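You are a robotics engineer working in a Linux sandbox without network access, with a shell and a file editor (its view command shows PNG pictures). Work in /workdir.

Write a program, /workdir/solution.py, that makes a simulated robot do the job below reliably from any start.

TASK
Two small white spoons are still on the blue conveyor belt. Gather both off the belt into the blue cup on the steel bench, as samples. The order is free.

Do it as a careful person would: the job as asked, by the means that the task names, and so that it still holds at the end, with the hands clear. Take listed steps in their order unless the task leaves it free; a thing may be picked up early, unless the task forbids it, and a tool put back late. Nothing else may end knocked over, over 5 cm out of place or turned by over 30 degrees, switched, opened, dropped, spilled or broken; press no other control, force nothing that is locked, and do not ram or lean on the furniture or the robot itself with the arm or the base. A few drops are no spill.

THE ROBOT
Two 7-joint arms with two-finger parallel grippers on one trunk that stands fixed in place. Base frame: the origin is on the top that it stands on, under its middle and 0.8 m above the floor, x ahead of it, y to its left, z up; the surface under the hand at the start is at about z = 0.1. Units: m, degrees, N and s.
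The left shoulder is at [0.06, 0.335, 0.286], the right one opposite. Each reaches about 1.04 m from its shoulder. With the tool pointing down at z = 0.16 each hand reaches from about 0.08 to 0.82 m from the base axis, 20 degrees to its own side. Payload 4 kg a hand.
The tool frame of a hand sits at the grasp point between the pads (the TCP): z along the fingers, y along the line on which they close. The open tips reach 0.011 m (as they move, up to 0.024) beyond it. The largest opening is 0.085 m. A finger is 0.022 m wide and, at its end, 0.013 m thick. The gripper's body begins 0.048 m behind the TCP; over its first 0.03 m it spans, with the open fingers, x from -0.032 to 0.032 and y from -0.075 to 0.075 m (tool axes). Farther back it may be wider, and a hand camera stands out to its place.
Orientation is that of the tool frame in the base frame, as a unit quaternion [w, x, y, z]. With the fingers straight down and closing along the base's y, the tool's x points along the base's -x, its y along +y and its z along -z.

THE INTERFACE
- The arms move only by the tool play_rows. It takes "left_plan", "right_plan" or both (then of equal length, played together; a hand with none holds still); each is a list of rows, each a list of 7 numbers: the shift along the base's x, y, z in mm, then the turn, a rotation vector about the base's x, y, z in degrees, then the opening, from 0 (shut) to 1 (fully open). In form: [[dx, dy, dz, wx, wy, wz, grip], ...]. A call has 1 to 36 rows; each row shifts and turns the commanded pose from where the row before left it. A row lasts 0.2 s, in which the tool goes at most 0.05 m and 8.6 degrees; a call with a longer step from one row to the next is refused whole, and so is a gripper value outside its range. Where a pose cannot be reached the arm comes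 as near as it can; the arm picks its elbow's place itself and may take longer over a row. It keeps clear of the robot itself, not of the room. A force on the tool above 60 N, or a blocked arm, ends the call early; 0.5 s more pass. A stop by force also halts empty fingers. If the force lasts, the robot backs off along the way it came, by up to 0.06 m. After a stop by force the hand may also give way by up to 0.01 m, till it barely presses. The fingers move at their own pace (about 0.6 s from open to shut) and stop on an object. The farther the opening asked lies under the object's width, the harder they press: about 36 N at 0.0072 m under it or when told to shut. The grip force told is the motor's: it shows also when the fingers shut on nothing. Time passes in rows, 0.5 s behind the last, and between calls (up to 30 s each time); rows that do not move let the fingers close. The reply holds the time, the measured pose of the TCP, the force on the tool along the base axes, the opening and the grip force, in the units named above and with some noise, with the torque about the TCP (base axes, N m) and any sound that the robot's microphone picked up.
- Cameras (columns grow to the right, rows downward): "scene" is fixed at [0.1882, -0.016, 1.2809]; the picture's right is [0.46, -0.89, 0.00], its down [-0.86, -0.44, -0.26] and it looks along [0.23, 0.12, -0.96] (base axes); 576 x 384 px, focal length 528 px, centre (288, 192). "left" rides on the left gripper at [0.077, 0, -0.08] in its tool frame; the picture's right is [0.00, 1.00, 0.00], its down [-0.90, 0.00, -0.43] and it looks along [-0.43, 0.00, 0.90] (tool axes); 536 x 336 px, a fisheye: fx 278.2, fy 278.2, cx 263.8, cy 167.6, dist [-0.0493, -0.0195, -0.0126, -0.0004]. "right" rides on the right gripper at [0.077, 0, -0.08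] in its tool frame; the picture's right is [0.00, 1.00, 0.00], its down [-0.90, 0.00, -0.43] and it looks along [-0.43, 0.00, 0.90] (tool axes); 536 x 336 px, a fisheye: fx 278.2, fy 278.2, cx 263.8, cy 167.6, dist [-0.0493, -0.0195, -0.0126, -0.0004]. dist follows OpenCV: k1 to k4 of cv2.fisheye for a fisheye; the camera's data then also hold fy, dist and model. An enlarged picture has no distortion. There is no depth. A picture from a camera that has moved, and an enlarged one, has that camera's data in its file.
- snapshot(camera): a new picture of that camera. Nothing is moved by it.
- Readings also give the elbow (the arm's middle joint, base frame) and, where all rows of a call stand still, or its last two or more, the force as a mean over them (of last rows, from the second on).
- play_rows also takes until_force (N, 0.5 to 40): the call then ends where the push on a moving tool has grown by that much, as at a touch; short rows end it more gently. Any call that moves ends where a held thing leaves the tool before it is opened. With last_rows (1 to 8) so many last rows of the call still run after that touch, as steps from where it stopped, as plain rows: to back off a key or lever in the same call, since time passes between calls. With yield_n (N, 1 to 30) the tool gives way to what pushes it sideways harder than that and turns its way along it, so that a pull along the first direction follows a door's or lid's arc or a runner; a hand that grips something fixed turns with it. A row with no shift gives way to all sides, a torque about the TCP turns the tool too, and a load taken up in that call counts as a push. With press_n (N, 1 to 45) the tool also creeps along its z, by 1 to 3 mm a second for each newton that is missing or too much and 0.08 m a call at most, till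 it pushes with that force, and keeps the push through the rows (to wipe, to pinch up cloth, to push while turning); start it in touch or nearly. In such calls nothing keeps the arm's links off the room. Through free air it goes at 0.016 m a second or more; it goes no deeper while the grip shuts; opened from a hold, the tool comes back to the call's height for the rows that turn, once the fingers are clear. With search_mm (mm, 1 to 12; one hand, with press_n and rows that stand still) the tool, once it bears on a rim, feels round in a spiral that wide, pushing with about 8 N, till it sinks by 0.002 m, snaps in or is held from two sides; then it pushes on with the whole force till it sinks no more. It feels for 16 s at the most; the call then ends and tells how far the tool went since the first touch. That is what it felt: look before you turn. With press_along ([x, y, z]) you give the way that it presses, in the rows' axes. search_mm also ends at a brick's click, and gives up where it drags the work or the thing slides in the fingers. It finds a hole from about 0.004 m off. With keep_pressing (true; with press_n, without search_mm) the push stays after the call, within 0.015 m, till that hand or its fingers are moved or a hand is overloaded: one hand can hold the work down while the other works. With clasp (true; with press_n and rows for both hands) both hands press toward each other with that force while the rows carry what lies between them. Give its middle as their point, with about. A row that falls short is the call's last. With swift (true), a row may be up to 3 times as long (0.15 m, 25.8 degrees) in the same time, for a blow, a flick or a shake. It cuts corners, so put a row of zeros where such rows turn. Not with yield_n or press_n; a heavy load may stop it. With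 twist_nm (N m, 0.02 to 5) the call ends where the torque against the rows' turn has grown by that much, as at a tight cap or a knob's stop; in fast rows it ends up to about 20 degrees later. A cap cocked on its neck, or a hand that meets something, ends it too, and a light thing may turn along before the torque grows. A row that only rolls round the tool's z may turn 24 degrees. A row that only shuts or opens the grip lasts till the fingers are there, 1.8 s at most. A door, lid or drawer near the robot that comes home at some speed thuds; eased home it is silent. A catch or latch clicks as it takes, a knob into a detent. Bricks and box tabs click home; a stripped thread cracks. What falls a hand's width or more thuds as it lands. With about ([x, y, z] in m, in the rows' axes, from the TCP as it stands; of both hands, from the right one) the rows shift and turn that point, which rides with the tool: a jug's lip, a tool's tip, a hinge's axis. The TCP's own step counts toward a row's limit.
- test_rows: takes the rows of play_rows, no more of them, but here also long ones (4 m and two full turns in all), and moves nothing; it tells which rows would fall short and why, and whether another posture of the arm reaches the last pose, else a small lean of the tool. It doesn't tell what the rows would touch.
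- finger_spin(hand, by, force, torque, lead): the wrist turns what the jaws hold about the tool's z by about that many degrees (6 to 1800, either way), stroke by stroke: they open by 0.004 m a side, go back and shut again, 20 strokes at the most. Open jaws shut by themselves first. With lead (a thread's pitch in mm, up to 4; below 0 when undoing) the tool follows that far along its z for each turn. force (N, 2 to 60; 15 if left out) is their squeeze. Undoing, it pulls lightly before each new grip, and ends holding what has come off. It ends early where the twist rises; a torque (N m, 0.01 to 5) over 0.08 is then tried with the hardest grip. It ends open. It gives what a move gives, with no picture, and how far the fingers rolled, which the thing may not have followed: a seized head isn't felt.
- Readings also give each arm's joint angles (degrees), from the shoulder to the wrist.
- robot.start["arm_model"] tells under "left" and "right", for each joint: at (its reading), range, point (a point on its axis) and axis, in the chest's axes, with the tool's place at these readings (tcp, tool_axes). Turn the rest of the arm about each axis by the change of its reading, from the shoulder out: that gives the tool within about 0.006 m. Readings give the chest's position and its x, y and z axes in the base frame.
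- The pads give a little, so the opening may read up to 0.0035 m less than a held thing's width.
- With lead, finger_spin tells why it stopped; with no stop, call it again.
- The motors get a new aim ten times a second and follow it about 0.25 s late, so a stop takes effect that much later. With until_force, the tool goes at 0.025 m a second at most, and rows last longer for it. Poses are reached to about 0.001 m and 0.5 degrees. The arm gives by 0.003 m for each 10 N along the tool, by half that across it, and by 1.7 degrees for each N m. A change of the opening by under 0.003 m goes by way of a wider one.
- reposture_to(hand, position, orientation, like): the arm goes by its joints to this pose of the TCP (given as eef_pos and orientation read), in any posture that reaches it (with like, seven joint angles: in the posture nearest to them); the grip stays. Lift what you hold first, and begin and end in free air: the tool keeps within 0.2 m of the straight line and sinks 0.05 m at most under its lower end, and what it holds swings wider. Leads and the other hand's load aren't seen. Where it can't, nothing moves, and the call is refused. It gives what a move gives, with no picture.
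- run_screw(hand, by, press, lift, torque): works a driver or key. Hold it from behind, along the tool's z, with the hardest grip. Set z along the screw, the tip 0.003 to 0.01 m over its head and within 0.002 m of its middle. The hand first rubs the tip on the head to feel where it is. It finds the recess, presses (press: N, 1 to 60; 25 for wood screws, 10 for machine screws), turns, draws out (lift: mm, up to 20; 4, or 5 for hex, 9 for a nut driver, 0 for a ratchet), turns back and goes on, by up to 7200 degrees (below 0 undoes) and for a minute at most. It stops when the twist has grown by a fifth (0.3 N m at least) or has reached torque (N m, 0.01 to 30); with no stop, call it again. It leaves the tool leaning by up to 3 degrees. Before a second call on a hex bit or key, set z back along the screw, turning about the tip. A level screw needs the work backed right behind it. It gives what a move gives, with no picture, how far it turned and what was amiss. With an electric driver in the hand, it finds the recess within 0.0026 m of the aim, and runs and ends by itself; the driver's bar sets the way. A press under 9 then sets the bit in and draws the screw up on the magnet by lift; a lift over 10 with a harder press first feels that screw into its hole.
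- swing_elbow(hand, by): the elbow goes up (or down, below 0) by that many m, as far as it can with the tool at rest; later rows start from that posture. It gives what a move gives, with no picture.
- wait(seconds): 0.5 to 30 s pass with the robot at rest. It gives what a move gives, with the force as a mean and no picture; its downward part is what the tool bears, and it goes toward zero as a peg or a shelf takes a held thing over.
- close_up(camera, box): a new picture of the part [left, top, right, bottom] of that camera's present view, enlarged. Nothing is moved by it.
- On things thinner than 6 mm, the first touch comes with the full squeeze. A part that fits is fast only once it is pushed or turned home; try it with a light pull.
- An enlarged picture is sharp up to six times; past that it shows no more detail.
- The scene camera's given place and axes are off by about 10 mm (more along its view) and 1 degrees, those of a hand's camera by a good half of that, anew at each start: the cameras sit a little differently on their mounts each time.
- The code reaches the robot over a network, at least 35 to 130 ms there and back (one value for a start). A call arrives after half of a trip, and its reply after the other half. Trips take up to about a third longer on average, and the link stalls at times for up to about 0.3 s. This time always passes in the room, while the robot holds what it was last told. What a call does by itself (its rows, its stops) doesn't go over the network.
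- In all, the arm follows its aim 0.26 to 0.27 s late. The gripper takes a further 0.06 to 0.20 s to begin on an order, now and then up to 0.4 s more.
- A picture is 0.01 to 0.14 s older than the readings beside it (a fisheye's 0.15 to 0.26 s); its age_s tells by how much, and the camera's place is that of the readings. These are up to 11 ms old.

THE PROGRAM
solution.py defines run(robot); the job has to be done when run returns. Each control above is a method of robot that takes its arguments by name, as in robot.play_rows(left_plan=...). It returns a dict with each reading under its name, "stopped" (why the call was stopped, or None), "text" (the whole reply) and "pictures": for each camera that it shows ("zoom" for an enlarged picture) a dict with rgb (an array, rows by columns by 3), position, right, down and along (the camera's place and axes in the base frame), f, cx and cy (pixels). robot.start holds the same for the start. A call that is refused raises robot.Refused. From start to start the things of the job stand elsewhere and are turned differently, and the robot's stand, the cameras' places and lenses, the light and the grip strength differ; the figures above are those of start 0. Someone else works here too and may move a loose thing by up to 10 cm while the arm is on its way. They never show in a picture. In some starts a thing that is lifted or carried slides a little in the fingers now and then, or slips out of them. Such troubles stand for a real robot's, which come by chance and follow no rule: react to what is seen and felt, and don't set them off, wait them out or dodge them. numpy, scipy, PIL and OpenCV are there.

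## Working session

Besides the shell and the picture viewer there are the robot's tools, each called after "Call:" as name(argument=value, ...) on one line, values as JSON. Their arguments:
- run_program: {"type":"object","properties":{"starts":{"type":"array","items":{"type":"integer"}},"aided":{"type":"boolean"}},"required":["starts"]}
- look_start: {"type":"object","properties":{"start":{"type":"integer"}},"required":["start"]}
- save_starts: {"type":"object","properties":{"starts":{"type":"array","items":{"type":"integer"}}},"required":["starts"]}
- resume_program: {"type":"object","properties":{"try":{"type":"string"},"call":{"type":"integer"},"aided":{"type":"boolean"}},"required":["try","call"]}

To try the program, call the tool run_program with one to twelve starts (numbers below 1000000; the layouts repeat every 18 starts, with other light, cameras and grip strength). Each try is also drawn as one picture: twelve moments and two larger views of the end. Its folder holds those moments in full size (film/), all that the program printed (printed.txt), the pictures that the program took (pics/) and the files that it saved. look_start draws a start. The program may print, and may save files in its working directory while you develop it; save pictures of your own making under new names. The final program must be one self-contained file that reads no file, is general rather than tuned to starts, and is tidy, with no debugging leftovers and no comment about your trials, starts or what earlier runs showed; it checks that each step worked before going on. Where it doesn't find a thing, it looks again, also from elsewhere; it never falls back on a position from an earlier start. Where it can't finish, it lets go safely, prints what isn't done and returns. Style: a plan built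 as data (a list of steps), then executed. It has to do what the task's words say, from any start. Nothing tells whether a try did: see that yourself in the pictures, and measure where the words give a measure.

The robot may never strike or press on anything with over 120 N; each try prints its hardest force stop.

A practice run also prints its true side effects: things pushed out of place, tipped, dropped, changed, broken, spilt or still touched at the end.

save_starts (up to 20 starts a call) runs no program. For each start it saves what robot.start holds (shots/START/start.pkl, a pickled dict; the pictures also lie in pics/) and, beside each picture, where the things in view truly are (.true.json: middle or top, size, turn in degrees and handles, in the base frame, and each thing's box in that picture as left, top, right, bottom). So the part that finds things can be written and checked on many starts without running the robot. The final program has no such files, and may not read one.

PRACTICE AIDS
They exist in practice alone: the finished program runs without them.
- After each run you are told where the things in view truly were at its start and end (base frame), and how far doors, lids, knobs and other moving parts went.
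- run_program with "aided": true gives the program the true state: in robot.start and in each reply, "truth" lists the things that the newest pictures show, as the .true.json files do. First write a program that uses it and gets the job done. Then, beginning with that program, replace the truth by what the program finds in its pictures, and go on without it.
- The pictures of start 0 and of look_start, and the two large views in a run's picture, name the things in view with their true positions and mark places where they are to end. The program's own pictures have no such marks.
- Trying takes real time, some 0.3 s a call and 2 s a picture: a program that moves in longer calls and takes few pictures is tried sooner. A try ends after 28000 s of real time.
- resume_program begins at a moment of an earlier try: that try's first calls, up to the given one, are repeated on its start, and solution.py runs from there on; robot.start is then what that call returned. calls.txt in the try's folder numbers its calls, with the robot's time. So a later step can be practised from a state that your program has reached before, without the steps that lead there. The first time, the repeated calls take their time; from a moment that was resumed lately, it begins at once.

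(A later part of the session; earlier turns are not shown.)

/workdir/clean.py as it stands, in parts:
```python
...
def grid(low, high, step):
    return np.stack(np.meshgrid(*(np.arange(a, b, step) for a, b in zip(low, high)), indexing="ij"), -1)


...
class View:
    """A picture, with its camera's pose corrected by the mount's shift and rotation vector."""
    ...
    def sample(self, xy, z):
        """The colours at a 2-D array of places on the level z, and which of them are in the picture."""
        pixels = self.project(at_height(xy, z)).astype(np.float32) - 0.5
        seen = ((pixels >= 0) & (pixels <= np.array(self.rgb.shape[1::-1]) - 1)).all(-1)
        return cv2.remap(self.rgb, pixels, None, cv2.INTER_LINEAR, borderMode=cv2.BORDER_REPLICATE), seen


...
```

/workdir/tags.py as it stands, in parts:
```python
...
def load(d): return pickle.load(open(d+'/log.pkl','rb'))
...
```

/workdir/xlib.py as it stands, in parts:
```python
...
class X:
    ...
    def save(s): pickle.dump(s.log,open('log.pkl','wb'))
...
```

```bash
cd /workdir && ls runs/; ls runs/012_start1; sed -n 55,70p runs/012_start1/calls.txt | cut -c1-400; grep -n "press_n" runs/012_start1/calls.txt | cut -c1-600; for d in runs/00[2-8]*; do echo == $d; head -c 1500 $d/printed.txt; done | cut -c1-200 | head -150
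```

```text
002_start14
003_start14
004_start10
005_start10
006_start10
007_start0
007_start10
008_start0
008_start1
008_start2
008_start3
008_start4
008_start5
009_start4
010_start1
010_start12
010_start5
011_start4
012_start0
012_start1
calls.txt
film
film.png
log.pkl
pics
printed.txt
solution.py
trace.txt
55 77.5 s snapshot
56 78.5 s test_rows
57 82.5 s play_rows
58 82.6 s snapshot
59 83.5 s test_rows
60 86.3 s play_rows
61 86.4 s snapshot
62 87.4 s test_rows
63 89.4 s play_rows
64 89.4 s snapshot
65 90.6 s test_rows
66 90.7 s test_rows
67 90.7 s test_rows
68 90.8 s test_rows
69 90.9 s test_rows
70 91.0 s test_rows
== runs/002_start14
== runs/003_start14
<class 'list'> [{'name': 'plastic spoon', 'centre': [0.538, 0.012, 0.103], 'size': [0.052, 0.026, 0.006], 'yaw': 22.0, 'tilt': 180, 'foot_top_z': [0.1, 0.106]}, {'name': 'sample cup', 'centre': [0.041
['Refused', 'start']
left 0 {'stopped': None, 'text': 'left hand would fall short: row 14, 15 (row 14: joint 4 at its end (1 is at the shoulder); short by 0.022 m and 0.0 degrees; no clear posture reaches the last pose fr
move left [0.3  0.5  0.45] -> [0.3002 0.4986 0.4465] None [71.7, -29.8, 61.8, 84.5, 27.3, 108.4, 175.9] [-0.1, -0.1, -0.1] 0.0854 []
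move right [ 0.538 -0.038  0.153] -> [ 0.537  -0.0364  0.151 ] None [5.3, 54.4, -57.4, 73.1, 44.8, 75.8, 140.3] [0.4, -0.6, 0.1] 0.0432 []
wait 6.6 [ 0.5374 -0.0367  0.1522] None [0.6, -0.1, 0.0] 0.0432 0.1 []
wait 8.1 [ 0.5374 -0.0368  0.1521] None [0.6, 0.1, -0.2] 0.0432 0.1 []
still 8.9 [ 0.5374 -0.0367  0.1521] None [1.1, 0.4, -0.2] 0.0432 0.0 []
[('plastic spoon', [0.538, -0.038, 0.103], 22.0, 180), ('sample cup', [0.139, 0.217, 0.028], 28.0, 0), ('plastic spoon', [0.538, -0.117, 0.103], -26.0, 0)]
move right [ 0.5436 -0.0358  0.132 ] -> [ 0.5443 -0.0351  0.1329] None [5.8, 56.0, -56.3, 73.3, 46.2, 73.9, 140.0] [0.7, -0.1, 1.0] 0.0432 []
touch 12.2 [ 0.544  -0.0371  0.1223] stopped in row 10 (right hand): the force on the tool changed by as much as was asked; the commanded pose now lies on the row's line, as far along as the tool got 
time_s: 12.2
left_eef_pos: [0.3002, 0.4986, 0.4464]
left_orientation: [0.0, 0.0, 1.0, 0.0]
left_force: [0.2, 0.3, -0.5]
left_wrist_torque: [-0.01, 0.0, 0.01]
left_width: 0.0854
left_gripper_force: 0.0
left_joint angles: [71.6, -29.7, 61.8, 84.6, 27.4, 108.4, 175.9]
left_elbow: [0.0023, 0.5257, 0.6543]
right_eef_pos: [0.544, -0.0371, 0.1223]
right_orientation: [0.001, -0.191, 0.982, -0.002]
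right_force: [-0.1, -0.3, 0.7]
right_wrist_torque: [0.0, 0.02, -0.01]
right_width: 0.0432
r== runs/005_start10
move left [0.3  0.5  0.45] -> [0.3002 0.4986 0.4465] None [71.7, -29.8, 61.8, 84.5, 27.3, 108.4, 175.9] [-0.1, -0.1, -0.1] 0.0854 []
move right [0.5193 0.0084 0.183 ] -> [0.5184 0.0093 0.1807] None [29.1, 49.4, -33.4, 63.0, 37.6, 83.8, 49.9] [0.3, -0.7, 0.4] 0.085 []
move right [0.5193 0.0084 0.128 ] -> [0.5206 0.0084 0.1301] None [28.3, 52.7, -33.5, 66.9, 40.0, 78.0, 47.1] [-0.6, -1.2, -0.4] 0.085 []
move right [0.5193 0.0084 0.183 ] -> [0.5196 0.0081 0.185 ] None [28.5, 49.3, -34.2, 62.8, 38.0, 84.2, 50.1] [-0.2, 0.7, 0.2] 0.085 []
move right [ 0.4916 -0.0567  0.183 ] -> [ 0.4902 -0.0567  0.181 ] None [-3.7, 39.5, -61.3, 100.3, 52.6, 54.5, 124.8] [0.3, 1.0, 0.4] 0.085 []
move right [ 0.4916 -0.0567  0.128 ] -> [ 0.492  -0.0572  0.1276] None [-1.1, 43.5, -56.0, 103.7, 58.3, 48.3, 119.7] [0.3, -0.1, 0.2] 0.085 []
move right [ 0.4916 -0.0567  0.183 ] -> [ 0.4928 -0.0572  0.1824] None [-3.9, 39.7, -61.1, 99.5, 51.6, 54.8, 125.9] [0.0, -0.2, -0.1] 0.085 []
--- 0.006 0 0
move right [ 0.5436 -0.0358  0.135 ] -> [ 0.543  -0.0353  0.1354] None [5.6, 56.1, -56.9, 73.0, 46.1, 74.6, 140.0] [0.1, 0.3, -0.1] 0.0388 []
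move right [ 0.5436 -0.0358  0.13  ] -> [ 0.5438 -0.0358  0.1302] None [5.5, 56.3, -56.6, 73.6, 46.5, 73.7, 139.6] [-0.1, -0.2, -0.1] 0.0388 []
touch 17.2 [ 0.5438 -0.036   0.1226] stopped in row 7 (right hand): the force on the tool changed by as much as was asked; the commanded pose now lies on the row's line, as far along as the tool got [
move left [0.3  0.5  0.45] -> [0.2995 0.4986 0.4474] None [71.7, -29.8, 61.5, 84.5, 27.5, 108.7, 175.8] [0.0, 0.7, -0.7] 0.0854 []
move right [ 0.538 -0.038  0.163] -> [ 0.5386 -0.0373  0.1629] None [4.9, 53.6, -58.1, 72.5, 44.4, 76.7, 141.1] [0.3, 0.6, -0.8] 0.085 []
--- off -0.029 dz 1 g 0 press 0 turn 0 pitch 0 roll 0 n 1 side 0
move right [ 0.5111 -0.0489  0.144 ] -> [ 0.511  -0.0483  0.1448] None [3.1, 52.0, -57.9, 80.8, 44.8, 71.8, 137.1] [-0.4, 0.6, -0.3] 0.0384 []
move right [ 0.5111 -0.0489  0.133 ] -> [ 0.5125 -0.0489  0.1338] None [3.1, 52.8, -57.3, 81.4, 45.5, 70.6, 136.8] [0.8, -0.2, 0.8] 0.0384 []
   touch [ 0.5117 -0.0498  0.1289] : the force on the to [-0.5, 0.4, 1.0] 0.0388 0.1 [([0.483, -0.028, 0.103], 18.0, 180)]
   up [ 0.5113 -0.0497  0.1299]  [0.1, 0.0, 0.0] 0.0388 0.0 [([0.483, -0.028, 0.103], 18.0, 180)]
   shut [ 0.5113 -0.0498  0.1297]  [0.1, 0.0, 0.1] 0.0001 17.9 [([0.483, -0.028, 0.103], 18.0, 180)]
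   lift [ 0.5119 -0.0496  0.1598]  [0.8, -0.6, -1.1] 0.0001 18.3 [([0.483, -0.028, 0.103], 18.0, 180)]
move right [ 0.5113 -0.0498  0.1497] -> [ 0.5104 -0.0504  0.1496] None [2.4, 52.0, -59.1, 80.8, 45.2, 72.6, 136.9] [0.2, -0.3, -0.6] 0.0001 []
   open [ 0.5104 -0.0503  0.1496]  [0.1, -0.4, -0.8] 0.0376 0.0 [([0.483, -0.028, 0.103], 18.0, 180)]
move right [ 0.5104 -0.0503  0.1696] -> [ 0.5102 -0.0508  0.1703] None [2.3, 50.5, -59.9, 79.3, 43.9, 74.9, 137.9] [0.2, 0.3, 0.4] 0.0376 []
--- off -0.032 dz 1 g 0 press 0 turn 0 pitch 0 roll 0 n 1 side 0
move == runs/007_start0
move left [0.3  0.5  0.45] -> [0.2985 0.5001 0.4499] None [-91.8, 39.9, -122.6, 81.3, 37.3, 117.1, 161.2] [0.6, -0.8, -0.4] 0.0852 []
move right [0.538 0.012 0.143] -> [0.5398 0.0125 0.1432] None [26.3, 47.6, -18.8, 67.2, 14.7, 67.7, 67.0] [0.4, -1.2, -0.6] 0.0592 []
move right [0.538 0.012 0.143] -> [0.5372 0.0127 0.1426] None [26.8, 47.2, -18.5, 68.0, 15.1, 67.1, 66.3] [-0.3, -0.4, -0.9] 0.0592 []
--- z 0 off -0.007 g 0 g0 0.7 turn 0 n 1 side 0 roll 0
move right [0.5315 0.0094 0.1378] -> [0.5317 0.0099 0.1386] None [26.2, 46.9, -18.9, 69.4, 14.7, 66.3, 66.5] [0.0, -0.5, -0.7] 0.0592 []
move right [0.5315 0.0094 0.1258] -> [0.5302 0.0092 0.1258] None [26.1, 47.3, -18.8, 71.4, 15.2, 63.6, 66.4] [0.4, 0.1, 1.1] 0.0592 []
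move right [0.5315 0.0094 0.1228] -> [0.5317 0.009  0.1222] None [26.1, 47.6, -18.6, 71.4, 15.2, 63.3, 66.0] [-0.1, -0.3, 0.4] 0.0592 []
   down 0.1222  0.4 0.0592 0.0 [ 0.4  6.9 19.2] 22.0 180
   shut 0.1267  7.9 0.038 35.9 [ 1.   6.7 21.8] 22.0 176
   lift 0.1419  -0.8 0.038 35.5 [ 0.7  7.  21.9] 22.0 176
   shake 0.1428  0.0 0.038 35.9 [ 0.9  7.1 21.8] 22.0 176
   wait 0.1429  0.1 0.038 35.2 [ 1.1  7.  21.9] 22.0 176
   HELD
move right [0.5329 0.0105 0.1287] -> [0.534  0.0112 0.1288] None [26.1, 47.7, -19.4, 70.1, 16.0, 64.7, 65.3] [-0.8, -0.3, -0.5] 0.038 []
move right [0.5339 0.0111 0.1487] -> [0.5341 0.0106 0.1479] None [26.0, 46.5, -19.7, 68.6, 15.7, 67.3, 65.7] [0.5, -0.4, -0.3] 0.0596 []
--- z 1 off -0.007 g 0 g0 0.7 turn 0 n 1 side 0 roll 0
move righ== runs/007_start10
move left [0.3  0.5  0.45] -> [0.2994 0.4985 0.4477] None [71.7, -29.8, 61.5, 84.4, 27.4, 108.7, 175.8] [0.0, 0.7, -0.7] 0.0854 []
move right [ 0.538 -0.038  0.143] -> [ 0.5379 -0.0373  0.1415] None [12.8, 47.9, -37.2, 74.4, 29.3, 67.4, 59.9] [1.0, -0.1, 0.1] 0.0593 []
move right [ 0.538 -0.038  0.143] -> [ 0.538  -0.0384  0.1434] None [12.1, 47.6, -37.6, 74.8, 29.1, 66.9, 60.3] [-0.1, -0.8, 0.3] 0.0593 []
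--- z 0 off -0.007 g 0 g0 0.7 turn 0 n 1 side 0 roll 0
move right [ 0.5315 -0.0406  0.1378] -> [ 0.5331 -0.0406  0.1386] None [11.9, 47.3, -37.4, 76.5, 29.2, 65.7, 59.8] [-0.1, 0.1, 0.1] 0.0593 []
move right [ 0.5315 -0.0406  0.1258] -> [ 0.5305 -0.0401  0.1254] None [12.4, 48.2, -36.9, 77.3, 29.7, 64.5, 59.1] [0.6, 0.4, -0.4] 0.0593 []
move right [ 0.5315 -0.0406  0.1228] -> [ 0.531  -0.0414  0.1228] None [12.4, 48.0, -36.6, 78.3, 30.2, 63.3, 58.7] [0.1, 0.8, -0.6] 0.0593 []
   down 0.1228  -0.6 0.0593 0.0 [ 0.6  7.6 19.8] 22.0 180
   shut 0.1267  5.7 0.0381 21.9 [ 1.7  7.1 20.8] 23.0 174
   lift 0.1431  0.5 0.0381 21.3 [ 1.   7.3 21.1] 23.0 173
   shake 0.1445  -0.2 0.0381 21.6 [ 1.1  6.8 20.5] 23.0 173
   wait 0.1445  -0.3 0.0381 21.7 [ 1.2  6.8 20.5] 23.0 173
   HELD
move right [ 0.5318 -0.0402  0.1287] -> [ 0.532  -0.0401  0.1277] None [12.3, 48.0, -37.0, 77.3, 29.9, 64.4, 59.0] [0.2, -0.3, -0.5] 0.0381 []
move right [ 0.532  -0.0401  0.1476] -> [ 0.5322 -0.0418  0.1463] None [11.9, 46.7, -37.6, 76.1, 29.0, 66.7, 59.9] [-0.6, -0.9, -0.2] 0.0598 []
--- z 1 off -0.007 g == runs/008_start0
1.6 left [0.412  0.2042 0.42  ] 0 err [ 0.1 -0.5  1.1] [-1.0, 9.7, -25.6, 75.9, 4.2, 95.2, 156.1] [0.1275, 0.3367, 0.7019] 0.0852 0.0  []
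5.1 left [0.3043 0.6261 0.42  ] 70 err [1.3 0.6 1. ] [-41.2, 9.8, 12.0, 74.9, -2.1, 95.6, 162.5] [0.1112, 0.3835, 0.6985] 0.0852 0.1  []
6.7 right [ 0.5881 -0.1198  0.3   ] 3 err [-0.4  0.5 -2.1] [6.5, 41.6, -36.4, 54.1, 23.1, 90.5, 148.0] [0.3351, -0.3066, 0.6065] 0.0852 0.1  []
8.7 right [ 0.6201 -0.0285  0.3   ] -49 err [-0.1 -0.5  0.2] [22.9, 52.4, -23.7, 27.7, 18.9, 101.6, 96.7] [0.3723, -0.2073, 0.546] 0.0852 0.2  []
11.0 right [ 0.5079 -0.073   0.3   ] -108 err [ 0.4 -0.8  1.2] [21.0, 29.9, -15.3, 68.6, 7.7, 82.1, 36.5] [0.2558, -0.2616, 0.6519] 0.0852 0.1  []
14.6 right [0.409 0.185 0.28 ] -4 err [-0.7 -2.3  0. ] [45.2, 50.3, -35.1, 39.5, 26.4, 95.5, 109.6] [0.2908, -0.1041, 0.5579] 0.0852 0.0  []
TRUTH [([0.538, 0.012, 0.103], 22.0, 180), ([0.67, 0.046, 0.103], -35.0, 0)] [0.409 0.185 0.028]
17.0 right [0.409 0.185 0.22 ] -4 err [ 0.7 -4.4  1.2] [42.9, 51.1, -34.9, 49.7, 26.5, 85.5, 107.3] [0.3025, -0.1128, 0.5541] 0.0852 0.0  []
21.6 right [ 0.4824 -0.0105  0.2   ] -158 err [-0.1 -2.2 -0.5] [35.9, 34.6, -1.3, 78.4, 0.6, 66.9, -15.2] [0.2598, -0.1919, 0.6307] 0.0852 0.0  []
24.7 right [ 0.5605 -0.0436  0.19  ] -68 err [-0.1 -2.4  0.6] [18.4, 43.4, -22.5, 67.0, 16.1, 72.4, 71.9] [0.3308, -0.2458, 0.5906] 0.0852 0.1  []
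26.0 right [0.5315 0.0094 0.145 ] -68 err [-1.  -2.6  1.9] [24.7, 46.2, -21.7, 70.0, 17.1, 66.8, 64.9] [0.3381, -0.== runs/008_start1
1.2 left [0.4268 0.1709 0.42  ] 0 err [ 0.1 -0.8  1. ] [1.1, 14.3, -30.9, 71.2, 7.3, 96.4, 149.6] [0.1609, 0.334, 0.693] 0.0852 0.1  []
5.0 left [0.3043 0.6261 0.42  ] 74 err [ 4.4 -0.5 -1.7] [-43.7, 9.9, 8.1, 75.2, -1.2, 95.1, 157.5] [0.1077, 0.3844, 0.6993] 0.0852 0.0  []
6.9 right [ 0.6381 -0.1724  0.3   ] -4 err [-0.3 -0.9 -1.9] [1.5, 47.8, -41.5, 43.6, 29.3, 96.3, 147.8] [0.3684, -0.3277, 0.572] 0.0851 0.1  []
9.0 right [ 0.6682 -0.08    0.3   ] -55 err [ 0.1 -0.8 -1.5] [20.1, 60.6, -29.1, 10.1, 27.1, 110.5, 99.5] [0.404, -0.2127, 0.4966] 0.0851 0.1  []
11.4 right [ 0.5552 -0.1219  0.3   ] -115 err [-0.9 -0.9 -0.8] [9.4, 34.4, -25.9, 63.5, 14.3, 84.9, 32.3] [0.2943, -0.2972, 0.6356] 0.0851 0.1  []
15.4 right [0.139 0.003 0.28 ] 17 err [ 0.  -0.4 -0.5] [23.2, 16.9, -67.2, 103.1, 16.5, 71.1, 101.9] [0.1733, -0.2921, 0.6875] 0.0851 0.1  []
TRUTH [([0.588, -0.038, 0.103], 22.0, 180), ([0.522, -0.039, 0.103], -87.0, 0)] [0.139 0.003 0.028]
17.7 right [0.139 0.003 0.22 ] 17 err [-0.5  1.2  0.8] [28.6, 21.9, -63.0, 110.1, 22.0, 61.7, 96.1] [0.1968, -0.2658, 0.6794] 0.0851 0.1  []
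20.9 right [ 0.6436 -0.0155  0.2   ] 22 err [-3.9  0.  -2.4] [16.3, 61.5, -48.7, 36.5, 40.9, 92.3, 159.2] [0.4161, -0.2347, 0.4908] 0.0851 0.1  []
24.0 right [ 0.6105 -0.0936  0.19  ] -68 err [-1.2 -0.8  1.6] [7.4, 49.4, -37.1, 60.3, 28.1, 78.1, 72.2] [0.3753, -0.2964, 0.5609] 0.0851 0.0  []
25.2 right [ 0.5815 -0.0406  0.145 ] -68 err [-2.3  1.  -1. ] [13.1, 51.5, -35.7, 65.4, 29.0, 71.5, 64.8] [0.38,== runs/008_start2
1.2 left [0.3932 0.238  0.42  ] 0 err [0.8 0.5 1.2] [-6.4, 5.5, -24.2, 80.3, 2.2, 94.6, 162.4] [0.0963, 0.3409, 0.7051] 0.0853 0.0  []
4.0 left [0.3043 0.6261 0.42  ] 66 err [-2.4 -0.4 -0.3] [-41.6, 9.4, 11.6, 75.6, -1.8, 95.4, 166.6] [0.1098, 0.382, 0.7014] 0.0853 0.0  []
5.4 right [ 0.5881 -0.1718  0.3   ] -2 err [-1.   0.2  0.1] [-6.5, 43.9, -55.7, 58.6, 34.9, 92.5, 139.5] [0.342, -0.3699, 0.5922] 0.085 0.0  []
8.2 right [ 0.6188 -0.0795  0.3   ] -53 err [ 1.7  0.8 -0.5] [12.5, 50.1, -40.9, 38.0, 30.7, 98.5, 89.9] [0.372, -0.2679, 0.5569] 0.085 0.1  []
11.3 right [ 0.5061 -0.1223  0.3   ] -113 err [-1.   0.6 -0.2] [4.7, 29.7, -34.7, 73.6, 16.5, 81.7, 28.9] [0.2636, -0.3178, 0.6562] 0.085 0.0  []
14.8 right [0.455 0.16  0.28 ] -9 err [-0.6  0.3  1.7] [39.3, 54.6, -48.3, 34.5, 38.0, 100.1, 106.6] [0.3289, -0.1225, 0.5329] 0.085 0.0  []
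TRUTH [([0.538, -0.038, 0.103], 22.0, 180), ([0.64, -0.025, 0.103], 132.0, 0)] [0.455 0.16  0.028]
17.1 right [0.455 0.16  0.22 ] -9 err [0.5 0.8 0.6] [35.5, 56.2, -50.1, 45.7, 39.6, 90.3, 102.7] [0.3446, -0.1336, 0.5233] 0.085 0.0  []
21.4 right [ 0.4824 -0.0605  0.2   ] -158 err [1.  1.3 0.6] [19.4, 33.3, -21.5, 83.5, 12.6, 65.6, -20.8] [0.279, -0.2605, 0.6387] 0.085 0.0  []
24.5 right [ 0.5605 -0.0936  0.19  ] -68 err [ 0.   0.  -0.4] [4.6, 44.7, -41.0, 72.4, 28.9, 72.9, 66.7] [0.352, -0.312, 0.5868] 0.085 0.0  []
25.6 right [ 0.5315 -0.0406  0.145 ] -68 err [-0.5  1.  -1.4] [11.1, 47.6, -40.1, 76.3, 31.3, 67.1, 58.1] [0.3634, -0.2741, 0.57== runs/008_start3
1.0 left [0.3563 0.1205 0.42  ] 0 err [-2.3  0.3 -0.3] [11.9, 8.0, -27.9, 78.2, 3.7, 94.6, 140.7] [0.115, 0.3208, 0.704] 0.0853 0.2  []
4.4 left [0.3043 0.6261 0.42  ] 86 err [-0.3  0.4  3.5] [-34.0, 9.5, 21.1, 75.1, -3.4, 95.8, 148.3] [0.1174, 0.3758, 0.7006] 0.0853 0.1  []
6.6 right [ 0.6381 -0.1724  0.3   ] -4 err [ 2.2  3.5 -0.5] [3.2, 47.5, -37.8, 42.3, 26.9, 96.3, 149.1] [0.3695, -0.3195, 0.5729] 0.0851 0.1  []
8.8 right [ 0.6682 -0.08    0.3   ] -55 err [-1.6 -0.9 -0.5] [19.9, 59.7, -26.1, 11.5, 23.7, 109.7, 99.4] [0.4033, -0.2114, 0.4981] 0.0851 0.2  []
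11.2 right [ 0.5552 -0.1219  0.3   ] -115 err [-0.4 -0.5  2.2] [12.4, 33.6, -20.1, 63.0, 11.2, 85.0, 34.6] [0.2899, -0.2829, 0.636] 0.0851 0.0  []
15.5 right [0.167 0.193 0.28 ] 19 err [ 2.1  0.7 -1.8] [53.3, 41.5, -52.9, 66.1, 32.0, 86.4, 98.3] [0.2311, -0.1132, 0.6033] 0.0851 0.0  []
TRUTH [([0.588, -0.038, 0.103], 22.0, 180), ([0.675, -0.197, 0.103], -46.0, 0)] [0.167 0.193 0.028]
17.8 right [0.167 0.193 0.22 ] 19 err [ 4.  -0.3 -0.7] [52.2, 44.0, -51.5, 73.7, 33.7, 77.7, 96.0] [0.2442, -0.1076, 0.5901] 0.0851 0.1  []
21.2 right [ 0.6436 -0.0155  0.2   ] 22 err [ 2.4 -0.1 -2.4] [17.0, 62.4, -48.6, 34.1, 41.5, 93.3, 160.2] [0.4166, -0.2286, 0.4848] 0.0851 0.2  []
24.5 right [ 0.6105 -0.0936  0.19  ] -68 err [0.5 0.9 1.8] [7.8, 49.5, -36.6, 59.8, 27.7, 78.1, 72.6] [0.3753, -0.2943, 0.5639] 0.0851 0.1  []
25.7 right [ 0.5815 -0.0406  0.145 ] -68 err [ 2.5  0.5 -0.5] [13.3, 51.8, -35.2, 64.4, 28.6, 71.8, 65.6] [0.3805, == runs/008_start4
1.0 left [0.4257 0.1737 0.42  ] 0 err [-0.4 -0.3  0.4] [-8.2, 15.9, -44.5, 71.6, 11.2, 96.7, 146.2] [0.1675, 0.3551, 0.6903] 0.0853 0.1  []
4.8 left [0.3043 0.6261 0.42  ] 74 err [ 1.  -1.4  1.3] [-54.5, 9.7, -5.3, 74.8, 1.0, 95.4, 155.7] [0.0982, 0.3901, 0.6998] 0.0853 0.2  []
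7.1 right [ 0.5881 -0.1718  0.3   ] -2 err [-1.   0.1  1. ] [-6.5, 43.3, -54.7, 58.9, 34.1, 91.9, 140.2] [0.3429, -0.3706, 0.5965] 0.0852 0.0  []
9.2 right [ 0.6188 -0.0795  0.3   ] -53 err [-0.4 -1.1  0.6] [12.4, 49.6, -40.1, 38.5, 29.7, 98.4, 90.5] [0.3708, -0.2691, 0.5601] 0.0852 0.0  []
12.3 right [ 0.5061 -0.1223  0.3   ] -113 err [0.4 0.8 0. ] [5.5, 29.5, -33.2, 73.5, 15.8, 81.5, 29.6] [0.2646, -0.3164, 0.6541] 0.0852 0.1  []
17.1 right [0.139 0.196 0.28 ] 22 err [-0.9  0.2  0.7] [53.9, 44.2, -61.4, 66.2, 37.7, 89.2, 94.1] [0.236, -0.1001, 0.5918] 0.0852 0.0  []
TRUTH [([0.538, -0.038, 0.103], 22.0, 180), ([0.511, -0.168, 0.103], 79.0, 0)] [0.139 0.196 0.028]
19.4 right [0.139 0.196 0.22 ] 22 err [-0.3  0.4 -0.1] [52.6, 47.4, -60.6, 73.7, 40.5, 81.2, 90.9] [0.252, -0.0936, 0.5748] 0.0852 0.0  []
23.4 right [ 0.5936 -0.0155  0.2   ] 22 err [ 0.5 -0.3  1. ] [10.8, 58.8, -60.3, 51.6, 47.9, 89.5, 148.4] [0.4126, -0.271, 0.5097] 0.0852 0.1  []
26.5 right [ 0.5605 -0.0936  0.19  ] -68 err [-0.6  0.2  0.9] [2.6, 46.3, -46.4, 72.3, 33.0, 74.6, 63.7] [0.3617, -0.322, 0.5809] 0.0852 0.1  []
28.4 right [ 0.5315 -0.0406  0.145 ] -68 err [ 0.7 -1.9  0.7] [9.0, 48.8, -44.3, 76.2, 34.5, 68.6, 56.4] [0.3711, -0.== runs/008_start5
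1.2 left [ 0.4531 -0.079   0.42  ] 0 err [-0.1  0.   0.2] [43.8, 42.2, -10.1, 23.5, 7.3, 114.4, 131.9] [0.2669, 0.1391, 0.5963] 0.085 0.0  []
5.7 left [0.3043 0.6261 0.42  ] 96 err [ 0.2 -0.2 -0.7] [-20.5, 10.8, 39.1, 75.8, -7.0, 96.1, 141.8] [0.1317, 0.3662, 0.7004] 0.085 0.1  []
15.3 right [ 0.6331 -0.5354  0.3   ] 321 err [ 0.7 -1.8  1. ] [-28.0, 46.9, -25.4, 39.5, 18.3, 96.2, 153.2] [0.3278, -0.4783, 0.5739] 0.0852 0.1  []
17.3 right [ 0.6561 -0.4341  0.3   ] 273 err [ 1.  -1.2  0.7] [-15.5, 45.4, -16.4, 40.8, 11.7, 95.1, 97.5] [0.3485, -0.4169, 0.5828] 0.0852 0.0  []
19.8 right [ 0.5444 -0.4615  0.3   ] 207 err [ 1.9 -0.2  1.2] [-17.6, 27.3, -3.9, 71.7, 1.8, 80.8, 40.8] [0.2439, -0.3939, 0.6595] 0.0852 0.0  []
24.9 right [ 0.109 -0.061  0.28 ] 380 err [ 0.6 -0.7  1.2] [18.3, -2.7, -57.3, 113.0, -2.4, 68.5, 125.0] [0.0353, -0.3466, 0.7066] 0.0852 0.1  []
TRUTH [([0.587, -0.388, 0.103], 22.0, 180), ([0.687, -0.468, 0.103], -14.0, 0)] [ 0.109 -0.061  0.028]
27.1 right [ 0.109 -0.061  0.22 ] 380 err [ 0.7 -0.3  1.2] [22.9, 5.9, -59.9, 121.0, 6.2, 56.2, 113.6] [0.0979, -0.3202, 0.7068] 0.0852 0.1  []
32.3 right [ 0.5314 -0.4105  0.2   ] 202 err [ 2.5 -1.3  0.1] [-13.3, 28.8, -5.0, 88.8, 2.5, 62.4, 29.5] [0.2557, -0.3831, 0.6566] 0.0852 0.1  []head: cannot open 'runs/002_start14/printed.txt' for reading: No such file or directory
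```

```bash
cd /workdir && grep -E "^---|down|shut|HELD|lost|LOST|shake" runs/007_start0/printed.txt | cut -c1-120 | head -70; echo; grep -E "^---|down|shut|HELD|lost|LOST" runs/007_start10/printed.txt | cut -c1-120 | head -50; grep -n "100\.[0-9] s\|99\.[0-9] s" runs/012_start1/calls.txt
```

```text
--- z 0 off -0.007 g 0 g0 0.7 turn 0 n 1 side 0 roll 0
   down 0.1222  0.4 0.0592 0.0 [ 0.4  6.9 19.2] 22.0 180
   shut 0.1267  7.9 0.038 35.9 [ 1.   6.7 21.8] 22.0 176
   shake 0.1428  0.0 0.038 35.9 [ 0.9  7.1 21.8] 22.0 176
   HELD
--- z 1 off -0.007 g 0 g0 0.7 turn 0 n 1 side 0 roll 0
   down 0.1237  1.3 0.0596 0.0 [ 0.7  6.9 20.7] 22.0 180
   shut 0.1263  2.7 0.0378 36.3 [ 0.9  7.7 22.4] 22.0 179
   shake 0.1439  -0.1 0.0378 35.9 [ 1.   7.1 22.9] 22.0 179
   HELD
--- z 2 off -0.007 g 0 g0 0.7 turn 0 n 1 side 0 roll 0
   down 0.1255  -1.3 0.0593 0.0 [ 0.1  6.7 22.5] 22.0 180
   shut 0.1267  2.6 0.0376 35.6 [ 0.3  7.3 22.7] 22.0 179
   shake 0.1491  0.8 0.0376 35.8 [ 0.9  7.2 23.1] 22.0 179
   HELD
--- z 3 off -0.007 g 0 g0 0.7 turn 0 n 1 side 0 roll 0
   down 0.1256  -0.3 0.0599 0.0 [ 0.5  7.2 22.6] 22.0 180
   shut 0.1264  2.6 0.0373 35.6 [ 0.9  7.2 23.4] 22.0 180
   shake 0.1464  -0.4 0.0373 35.9 [ 0.2  7.2 23.4] 22.0 180
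   HELD
--- z 4 off -0.007 g 0 g0 0.7 turn 0 n 1 side 0 roll 0
   down 0.127  0.7 0.0595 0.1 [ 0.2  7.5 24. ] 22.0 180
   shut 0.1272  0.7 0.0377 35.2 [-0.8  7.1 24.2] 22.0 180
   shake 0.1456  -0.9 0.0377 35.7 [-0.4  7.7 23.6] 22.0 180
   HELD
--- z 5 off -0.007 g 0 g0 0.7 turn 0 n 1 side 0 roll 0
   down 0.1282  0.6 0.0602 0.1 [ 0.4  7.6 25.2] 22.0 180
   shut 0.1272  0.2 0.0376 35.7 [ 0.7  6.8 23.2] 22.0 179
   shake 0.149  0.3 0.0376 35.3 [ 0.2  7.2 23. ] 22.0 180
   HELD
--- z 2 off -0.002 g 0 g0 0.7 turn 0 n 1 side 0 roll 0
   down 0.1239  -0.2 0.0595 0.0 [-0.5  1.4 20.9] 22.0 180
   shut 0.1264  3.4 0.0375 35.8 [ 0.4  7.1 22.5] 22.0 178
   shake 0.1442  0.3 0.0375 35.6 [ 0.2  6.7 22.2] 22.0 178
   HELD
--- z 2 off -0.011 g 0 g0 0.7 turn 0 n 1 side 0 roll 0
   down 0.1252  -1.4 0.0599 0.0 [ 0.5 10.6 22.2] 22.0 180
   shut 0.1263  3.0 0.0376 36.4 [ 0.8  7.1 23.3] 21.0 180
   shake 0.1449  -0.1 0.0376 35.9 [ 0.7  6.7 22.9] 22.0 180
   HELD
--- z 2 off -0.007 g 0 g0 0.7 turn 8 n 1 side 0 roll 0
   down 0.1237  -1.1 0.0594 0.1 [-1.   7.3 20.7] 22.0 180
   shut 0.1258  3.1 0.0383 36.0 [-1.   6.7 21.8] 21.0 179
   shake 0.1428  -0.8 0.0383 35.7 [-0.6  7.4 22.8] 21.0 179
   HELD
--- z 2 off -0.007 g 0 g0 0.7 turn -15 n 1 side 0 roll 0
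   down 0.1245  0.5 0.0593 0.1 [ 2.2  7.2 21.5] 21.0 180
   shut 0.1261  4.8 0.0379 35.6 [ 2.9  6.6 23.1] 21.0 179
   shake 0.1467  0.1 0.0379 35.5 [ 2.5  7.3 22.7] 21.0 179
   HELD
--- z 2 off -0.007 g 0 g0 0.7 turn 0 n 1 side 0.005 roll 0
   down 0.1243  0.4 0.0598 0.1 [-5.6  6.9 21.3] 22.0 180
   shut 0.1262  3.6 0.0376 35.8 [-6.2  7.4 22.2] 22.0 179
   shake 0.1438  -1.0 0.0376 35.5 [-6.2  7.1 22.8] 22.0 179
   HELD
--- z 2 off -0.007 g 0 g0 0.7 turn 0 n 1 side -0.008 roll 0
   down 0.1251  -0.6 0.0595 0.0 [ 8.4  7.3 22.1] 22.0 180
   shut 0.1264  2.1 0.0378 35.9 [ 8.7  7.7 22.5] 22.0 178
   shake 0.1447  -0.1 0.0378 35.7 [ 8.3  6.9 22.7] 22.0 178
   HELD
--- z 2 off -0.007 g 0 g0 0.7 turn 0 n 8 side 0 roll 0
   down 0.1253  -0.3 0.0597 0.0 [-0.7  8.  22.3] 22.0 180
   shut 0.1261  -0.1 0.0376 33.4 [-1.7  7.4 23.1] 22.0 180
   shake 0.145  0.0 0.0376 32.7 [-1.2  7.3 23. ] 22.0 180
   HELD
--- z 2 off -0.007 g 0 g0 0.7 turn 0 n 1 side 0 roll 4
   down 0.1254  1.6 0.0596 0.1 [ 0.5  6.8 23. ] 22.0 180
   shut 0.1255  0.6 0.038 35.9 [ 0.5  6.9 22. ] 22.0 179
   shake 0.1439  0.4 0.038 35.5 [ 0.3  7.1 22.4] 22.0 179
   HELD

--- z 0 off -0.007 g 0 g0 0.7 turn 0 n 1 side 0 roll 0
   down 0.1228  -0.6 0.0593 0.0 [ 0.6  7.6 19.8] 22.0 180
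   shut 0.1267  5.7 0.0381 21.9 [ 1.7  7.1 20.8] 23.0 174
   HELD
--- z 1 off -0.007 g 0 g0 0.7 turn 0 n 1 side 0 roll 0
   down 0.1241  0.0 0.0598 0.1 [-0.4  7.7 21.1] 22.0 180
   shut 0.127  5.0 0.0377 21.3 [-0.2  6.9 23.1] 22.0 178
   HELD
--- z 2 off -0.007 g 0 g0 0.7 turn 0 n 1 side 0 roll 0
   down 0.1244  -0.1 0.0596 0.0 [ 0.3  6.3 21.4] 22.0 180
   shut 0.1259  2.8 0.0379 20.8 [-0.4  7.4 23. ] 22.0 179
   HELD
--- z 3 off -0.007 g 0 g0 0.7 turn 0 n 1 side 0 roll 0
   down 0.126  -0.3 0.06 0.0 [-0.5  7.5 23. ] 22.0 180
   shut 0.1262  -0.5 0.0378 21.1 [-0.2  7.1 23.2] 22.0 180
   HELD
--- z 4 off -0.007 g 0 g0 0.7 turn 0 n 1 side 0 roll 0
   down 0.1259  0.0 0.0598 0.0 [ 0.1  6.1 22.9] 22.0 180
   shut 0.1262  0.3 0.0376 22.1 [ 0.7  7.4 23.3] 22.0 180
   HELD
--- z 5 off -0.007 g 0 g0 0.7 turn 0 n 1 side 0 roll 0
   down 0.1278  0.1 0.0599 0.1 [-0.2  7.3 24.8] 22.0 180
   shut 0.128  0.6 0.0372 22.1 [-0.1  6.8 25. ] 22.0 179
   HELD
--- z 2 off -0.002 g 0 g0 0.7 turn 0 n 1 side 0 roll 0
   down 0.1246  0.9 0.0597 0.1 [ 0.5  2.2 21.6] 22.0 180
   shut 0.126  4.9 0.0375 21.8 [ 1.   7.3 22. ] 22.0 179
   HELD
--- z 2 off -0.011 g 0 g0 0.7 turn 0 n 1 side 0 roll 0
   down 0.125  -0.2 0.0598 0.0 [ 0.1 11.1 22. ] 22.0 180
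   shut 0.1258  2.2 0.0376 21.4 [ 0.7  7.6 22.8] 22.0 180
   HELD
--- z 2 off -0.007 g 0 g0 0.7 turn 8 n 1 side 0 roll 0
   down 0.1252  -0.1 0.0602 0.0 [-0.5  6.1 22.2] 22.0 180
   shut 0.1258  1.6 0.0385 22.1 [-0.3  7.  22.8] 21.0 180
   HELD
--- z 2 off -0.007 g 0 g0 0.7 turn -15 n 1 side 0 roll 0
   down 0.1251  -0.3 0.0603 0.0 [ 1.8  7.  22.1] 22.0 180
   shut 0.1273  3.1 0.0381 21.9 [ 2.4  7.2 23.3] 22.0 179
   HELD
--- z 2 off -0.007 g 0 g0 0.7 turn 0 n 1 side 0.005 roll 0
   down 0.1258  0.3 0.0591 0.0 [-5.2  7.  22.8] 23.0 180
   shut 0.1263  3.0 0.0375 21.9 [-5.4  7.  23.3] 23.0 180
   HELD
--- z 2 off -0.007 g 0 g0 0.7 turn 0 n 1 side -0.008 roll 0
   down 0.1258  -0.1 0.0599 0.0 [ 7.3  6.5 22.8] 23.0 180
   shut 0.1261  2.2 0.0377 21.6 [ 8.6  7.1 23.2] 23.0 180
   HELD
--- z 2 off -0.007 g 0 g0 0.7 turn 0 n 8 side 0 roll 0
   down 0.1237  1.0 0.06 0.0 [ 0.3  7.4 20.7] 23.0 180
82:82 99.2 s play_rows
83:83 100.0 s play_rows
964:964 199.0 s test_rows
965:965 199.1 s test_rows
966:966 199.1 s test_rows
967:967 199.2 s test_rows
968:968 199.3 s test_rows
969:969 199.4 s test_rows
970:970 199.5 s test_rows
971:971 199.5 s test_rows
972:972 199.6 s test_rows
973:973 199.7 s test_rows
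974:974 199.8 s test_rows
975:975 199.9 s test_rows
```

```bash
cd /workdir && cat exp_body2.py | head -90; for s in 1 5 12; do echo == $s; grep -vE "^[0-9.]+ (left|right)" runs/010_start$s/printed.txt | cut -c1-170 | head -50; done
```

```text
import pickle
np.set_printoptions(precision=4,suppress=True,linewidth=200)
def things(r,n): return [t for t in r['truth'] if t['name']==n]
def run(robot):
    log=[('start',robot.start,None)]
    try: job(robot,log)
    finally: pickle.dump(log,open('log.pkl','wb'))
def job(robot,log):
    L=Arm(robot,'left'); A=Arm(robot,'right')
    def snap(tag,c='right'):
        r=robot.snapshot(camera=c); log.append((tag,r,A.reply)); return r
    # the left camera looks level at the right hand
    L.move([pose((0.42,0.24),0.36,-90)]); L.move([pose((0.42,0.16),0.36,-90,(0,-64))])
    for yaw,w in ((-180,0.0),(-90,0.0),(-90,0.04),(-180,0.04)):
        A.move([pose((0.42,-0.2),0.37,yaw)],w); snap('hand','left')
    L.move([pose((0.42,0.24),0.42,-90)])
    L.move([pose(SHOULDER['left']+0.38*unit(50),0.42,0)])
    for z in (0.03,0.07,0.12,0.2,0.3,0.36):
        row=[]
        for ln in (0,10,20,30):
            lo,hi=0.6,0.95
            for i in range(6):
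                d=(lo+hi)/2
                if A.can_reach([pose(SHOULDER['right']+d*unit(40),z,-90,ln*unit(40))]): lo=d
                else: hi=d
            row.append(round(lo,3))
        print(z,row)
    W=np.array(things(robot.start,'measuring wheel')[0]['centre'][:2])
    for xy,yaw in (((0.09,0.2),90),((0.0,0.17),0),((0.09,0.2),-90),((0.18,0.15),180)):
        p=A.unwound(pose(W+xy+0.077*unit(yaw),0.22,yaw)); A.move([p],0.085); snap('valve')
== 1
 drag ([0.522, -0.039, 0.103], -87.0, 0) -93.4238712449307 0 touch -0.0041 [-0.1, 0.1, 0.2] [1.2, 0.6, 2.6] [1.6, 1.4, 1.8] -> (array([-0.005,  0.066]), 22.0, 180)
 grasp long ([0.588, -0.038, 0.103], 22.0, 180) touch -0.0004 w 0.0378 0.0378
 grasp long ([0.589, -0.037, 0.103], 21.0, 180) touch -0.0006 w 0.038 0.038
 grasp long ([0.588, -0.037, 0.103], 21.0, 180) touch 0.0002 w 0.0378 0.0378
dropped ([0.463, 0.16, 0.003], 5.0, 180) [0.098 0.116]
 drag ([0.463, 0.16, 0.003], 5.0, 180) 160 20 touch 0.0057 [0.2, -0.8, 2.1] [1.1, 0.5, 1.9] [32.3, -2.9, -2.4] -> (array([0.024, 0.   ]), 1.0, 180)
 drag ([0.44, 0.168, 0.003], 1.0, 180) 170 0 touch 0.004 [0.3, -0.5, 1.2] [-0.5, -1.6, 4.0] [-0.1, -0.3, -0.3] -> (array([ 0.003, -0.   ]), 1.0, 180)
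 grasp long ([0.437, 0.169, 0.003], 1.0, 180) touch -0.0001 w 0.0382 0.0382
 grasp long ([0.441, 0.167, 0.003], 1.0, 180) touch -0.0001 w 0.0375 0.0375
 drag ([0.425, -0.019, 0.103], -71.0, 0) -56.69771524668578 0 touch 0.0023 [-0.2, -0.1, 1.1] [0.2, 0.5, 2.0] [-0.9, 1.1, 3.6] -> (array([ 0.055, -0.002]), -71.0, 0)
 grasp side ([0.453, -0.066, 0.103], -71.0, 0) touch 0.0002 w 0.0253 0.0
 grasp side ([0.45, -0.071, 0.103], -76.0, 0) touch 0.0001 w 0.0254 0.0254
dropped ([0.288, 0.09, 0.003], 18.0, 180) [-0.077  0.046]
 drag ([0.288, 0.09, 0.003], 18.0, 180) 120 0 touch 0.1207 [-0.3, -1.4, 2.3] [-1.1, -1.3, 3.6] [0.4, 0.7, 0.5] -> (array([0., 0.]), 18.0, 180)
 grasp long ([0.288, 0.09, 0.003], 18.0, 180) touch 0.095 w 0.0615 0.0326
 grasp long ([0.288, 0.09, 0.003], 18.0, 180) touch 0.1136 w 0.0 0.0
 grasp long ([0.288, 0.09, 0.003], 18.0, 180) touch 0.1233 w 0.0001 0.0001
== 5
 drag ([0.687, -0.468, 0.103], -14.0, 0) -167.54175355999513 0 touch -0.0039 [-1.5, 0.1, 0.5] [-1.0, 0.4, 2.0] [1.2, 0.8, 2.6] -> (array([ 0.08, -0.1 ]), 22.0, 180)
 grasp long ([0.587, -0.388, 0.103], 22.0, 180) touch -0.0006 w 0.0376 0.0376
 grasp long ([0.587, -0.388, 0.103], 22.0, 180) touch 0.0002 w 0.0375 0.0375
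 grasp long ([0.587, -0.388, 0.103], 22.0, 180) touch -0.0001 w 0.0375 0.0375
dropped ([0.531, -0.175, 0.003], 46.0, 180) [0.166 0.131]
 drag ([0.531, -0.175, 0.003], 46.0, 180) 160 20 touch 0.0044 [-0.6, 0.0, 1.4] [1.1, -0.1, 2.4] [3.9, -0.1, -1.7] -> (array([-0.001,  0.001]), 46.0, 180)
 drag ([0.532, -0.176, 0.003], 46.0, 180) 170 0 touch 0.0023 [0.3, 0.2, 0.7] [-0.9, -0.4, 2.6] [42.7, -3.5, -9.5] -> (array([ 0.024, -0.001]), 46.0, 180)
 grasp long ([0.509, -0.171, 0.003], 46.0, 180) touch -0.0001 w 0.0379 0.0379
 grasp long ([0.509, -0.17, 0.003], 46.0, 180) touch 0.0 w 0.0376 0.0376
 drag ([0.733, -0.408, 0.103], 30.0, 0) -155.79411495550366 0 touch 0.0022 [-0.2, 0.1, 0.5] [0.7, 1.1, 2.6] [0.5, 0.7, 4.3] -> (array([ 0.047, -0.001]), 31.0, 0)
 grasp side ([0.69, -0.426, 0.103], 31.0, 0) touch -0.0 w 0.0252 0.0252
dropped ([0.368, -0.113, 0.003], -132.0, 180) [0.003 0.193]
 drag ([0.368, -0.113, 0.003], -132.0, 180) 120 0 touch 0.0021 [-0.5, -0.3, 2.0] [-0.6, -0.3, 2.1] [-0.8, 0.1, 0.6] -> (array([ 0.021, -0.001]), -130.0, 180)
 grasp long ([0.358, -0.094, 0.003], -130.0, 180) touch -0.0003 w 0.0381 0.0381
 grasp long ([0.358, -0.095, 0.003], -130.0, 180) touch -0.0001 w 0.0378 0.0378
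== 12
 drag ([0.618, -0.211, 0.103], -156.0, 0) 151.89864869403823 0 touch 0.0023 [0.0, 0.1, 1.6] [0.1, -0.6, 1.8] [0.9, 0.0, 2.9] -> (array([ 0.049, -0.001]), -158.0, 0)
 grasp long ([0.575, -0.187, 0.103], -158.0, 0) touch -0.0002 w 0.0519 0.0519
 grasp long ([0.573, -0.186, 0.103], -158.0, 0) touch -0.0002 w 0.0517 0.0517
 grasp side ([0.572, -0.187, 0.103], -157.0, 0) touch 0.0002 w 0.0259 0.0259
dropped ([0.313, 0.119, 0.003], 77.0, 0) [-0.052  0.075]
 drag ([0.313, 0.119, 0.003], 77.0, 0) 160 20 touch 0.0032 [0.4, 0.1, 0.4] [0.2, -0.2, 3.2] [-0.4, 0.0, -0.2] -> (array([-0.001, -0.   ]), 76.0, 0)
 drag ([0.314, 0.119, 0.003], 76.0, 0) 170 0 touch 0.017 [-0.3, 1.4, 0.4] [-1.7, 0.9, 0.0] [0.2, 0.1, 0.8] -> (array([0., 0.]), 76.0, 0)
 grasp side ([0.314, 0.119, 0.003], 76.0, 0) touch 0.1622 w 0.0002 0.0002
 grasp side ([0.314, 0.119, 0.003], 76.0, 0) touch 0.0176 w 0.0002 0.0002
 grasp side ([0.314, 0.119, 0.003], 76.0, 0) touch 0.1472 w 0.0 0.0
 drag ([0.588, -0.038, 0.103], 22.0, 180) -121.74276115341887 0 touch 0.0021 [1.1, 1.2, 0.7] [0.2, 0.8, 2.4] [0.4, 1.5, 2.7] -> (array([0.044, 0.   ]), 26.0, 180)
 grasp long ([0.565, -0.076, 0.103], 26.0, 180) touch -0.0005 w 0.0379 0.0379
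dropped ([0.312, 0.182, 0.003], -20.0, 0) [-0.053  0.138]
 drag ([0.312, 0.182, 0.003], -20.0, 0) 120 0 touch 0.0024 [0.6, 0.3, 0.7] [0.9, -0.2, 3.3] [1.0, -0.9, 3.1] -> (array([0.052, 0.   ]), -16.0, 0)
 grasp side ([0.286, 0.227, 0.003], -16.0, 0) touch -0.0001 w 0.0247 0.0247
 grasp side ([0.286, 0.227, 0.003], -16.0, 0) touch 0.0003 w 0.0252 0.0252
```

```bash
cd /workdir && grep -n -A22 "def grasp" runs/010_start1/solution.py | cut -c1-220; cat > rep.py <<'E'
E
grep -n -B2 -A14 "rise\|lift\b" runs/008_start1/solution.py | grep -n "0\.00[0-9]" | cut -c1-220 | head
```

```text
375:    def grasp(t,kind):
376-        c=np.array(t['centre'][:2]); s=t['centre'][2]-0.003; u=unit(t['yaw'])
377-        b,w,yaws=(c+0.005*u,0.043,[t['yaw'],t['yaw']+180]) if kind=='side' else (c-(0.007 if t['tilt']>90 else 0)*u,0.061 if t['tilt']>90 else 0.066,[t['yaw']+90,t['yaw']-90])
378-        y=best(b,yaws); go(pose(b,s+tip_reach(w)+0.015,y),opening=w); snap('hover')
379-        A.feel(raised(A.pose,-0.025),step=0.002); z=A.pose[2]
380-        dn=kind=='long' and t['tilt']>90
381-        A.move([pose(b,z+(0.007 if dn else 0.0015 if kind=='side' else 0.005),A.pose[3],2.5*u if dn else (0,0))]); A.grip(0); w0=A.width
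382-        A.move([raised(A.pose,0.03)],step=0.01)
383-        print(' grasp',kind,show(t),'touch',round(z-s-tip_reach(w),4),'w',w0,A.width); return A.width>0.004
384-    def drag(t,d,lean=0,force=3):
385-        c=np.array(t['centre'][:2]); s=t['centre'][2]-0.003; u=unit(t['yaw']); ln=-lean*unit(d)
386-        y=best(c,[d,d+180]) if lean==0 else d+180
387-        p=A.unwound(pose(c+0.003*u,s+0.004,y,ln)); p[:3]-=0.024*rotation(p).apply([0,0,1])
388-        go(raised(p,0.018),opening=0); A.feel(raised(A.pose,-0.03),force,step=0.002); z=A.pose[2]-p[2]; f=A.reading('force')
389-        A.move([raised(A.pose,-0.001)]); f2=A.reading('force')
390-        A.move([A.pose+[*(0.06*unit(d)),0,0,0,0]],step=0.008); f3=A.reading('force'); A.move([raised(A.pose,0.03)],step=0.01)
391-        t2=look(c+0.04*unit(d),s+0.11 if s>0.05 else 0.19,'dragged')
392-        print(' drag',show(t),d,lean,'touch',round(z,4),f,f2,f3,'->',t2 and (np.round(turned(np.subtract(t2['centre'],t['centre'])[:2],-d),3),t2['yaw'],t2['tilt'])); return t2
393-    for k,t in enumerate(sorted(things(robot.start,'plastic spoon'),key=lambda t:t['tilt'])):
394-        t=look(np.array(t['centre'][:2]),0.21,'nadir')
395-        t=drag(t,bearing(W+[0.15,-0.2]-t['centre'][:2]) )
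396-        if k==0:
397-            for i in range(2):
11:88-            if np.linalg.norm(c2-cup)>0.003: print('CUP MOVED',cup,c2); cup=c2; lost=lost or A.move([*cup[:2],z])
14:91-        A.move([*cup[:2],0.07],step=0.004,until_force=3); A.snap('in')
15:92-        A.move(A.p,g=(A.last['right_width']+0.007)/0.085)
```

```bash
cd /workdir && cat tags.py | head -40; cat > t13.py <<'E'
from clean import *
import pickle
from PIL import Image
tiles=[]
for run,idx,xy in (("012_start0",[2,3,4,24,25,26],(0.4144,-0.2117)),("012_start1",[2,3,4],(0.442,-0.2213)),("012_start1",[2,3,4],(0.5198,0.0812))):
    log=pickle.load(open(f"runs/{run}/log.pkl","rb"))
    for i in idx:
        v=View(log[i][1]["pictures"]["right"])
        rgb,seen=v.sample(grid(np.array(xy)-0.08,np.array(xy)+0.08,0.0007),0.104)
        tiles.append(rgb.astype(np.uint8))
n=tiles[0].shape[0]; tiles=[t[:n-1,:n-1] for t in tiles]
Image.fromarray(np.vstack([np.hstack(tiles[:6]),np.hstack(tiles[6:])])).save("m.png")
E
python t13.py
```

```text
import pickle,sys
from PIL import Image, ImageDraw
def load(d): return pickle.load(open(d+'/log.pkl','rb'))
def sheet(items,out='m.png',cols=3):
    ims=[]
    for lab,a in items:
        i=Image.fromarray(a); ImageDraw.Draw(i).text((2,2),lab,fill=(255,255,0)); ims.append(i)
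    w=max(i.width for i in ims);h=max(i.height for i in ims)
    M=Image.new('RGB',(w*cols,h*((len(ims)+cols-1)//cols)))
    for k,i in enumerate(ims): M.paste(i,(w*(k%cols),h*(k//cols)))
    M.save(out)
def pic(e): return list(e[1]['pictures'].values())[0]
```

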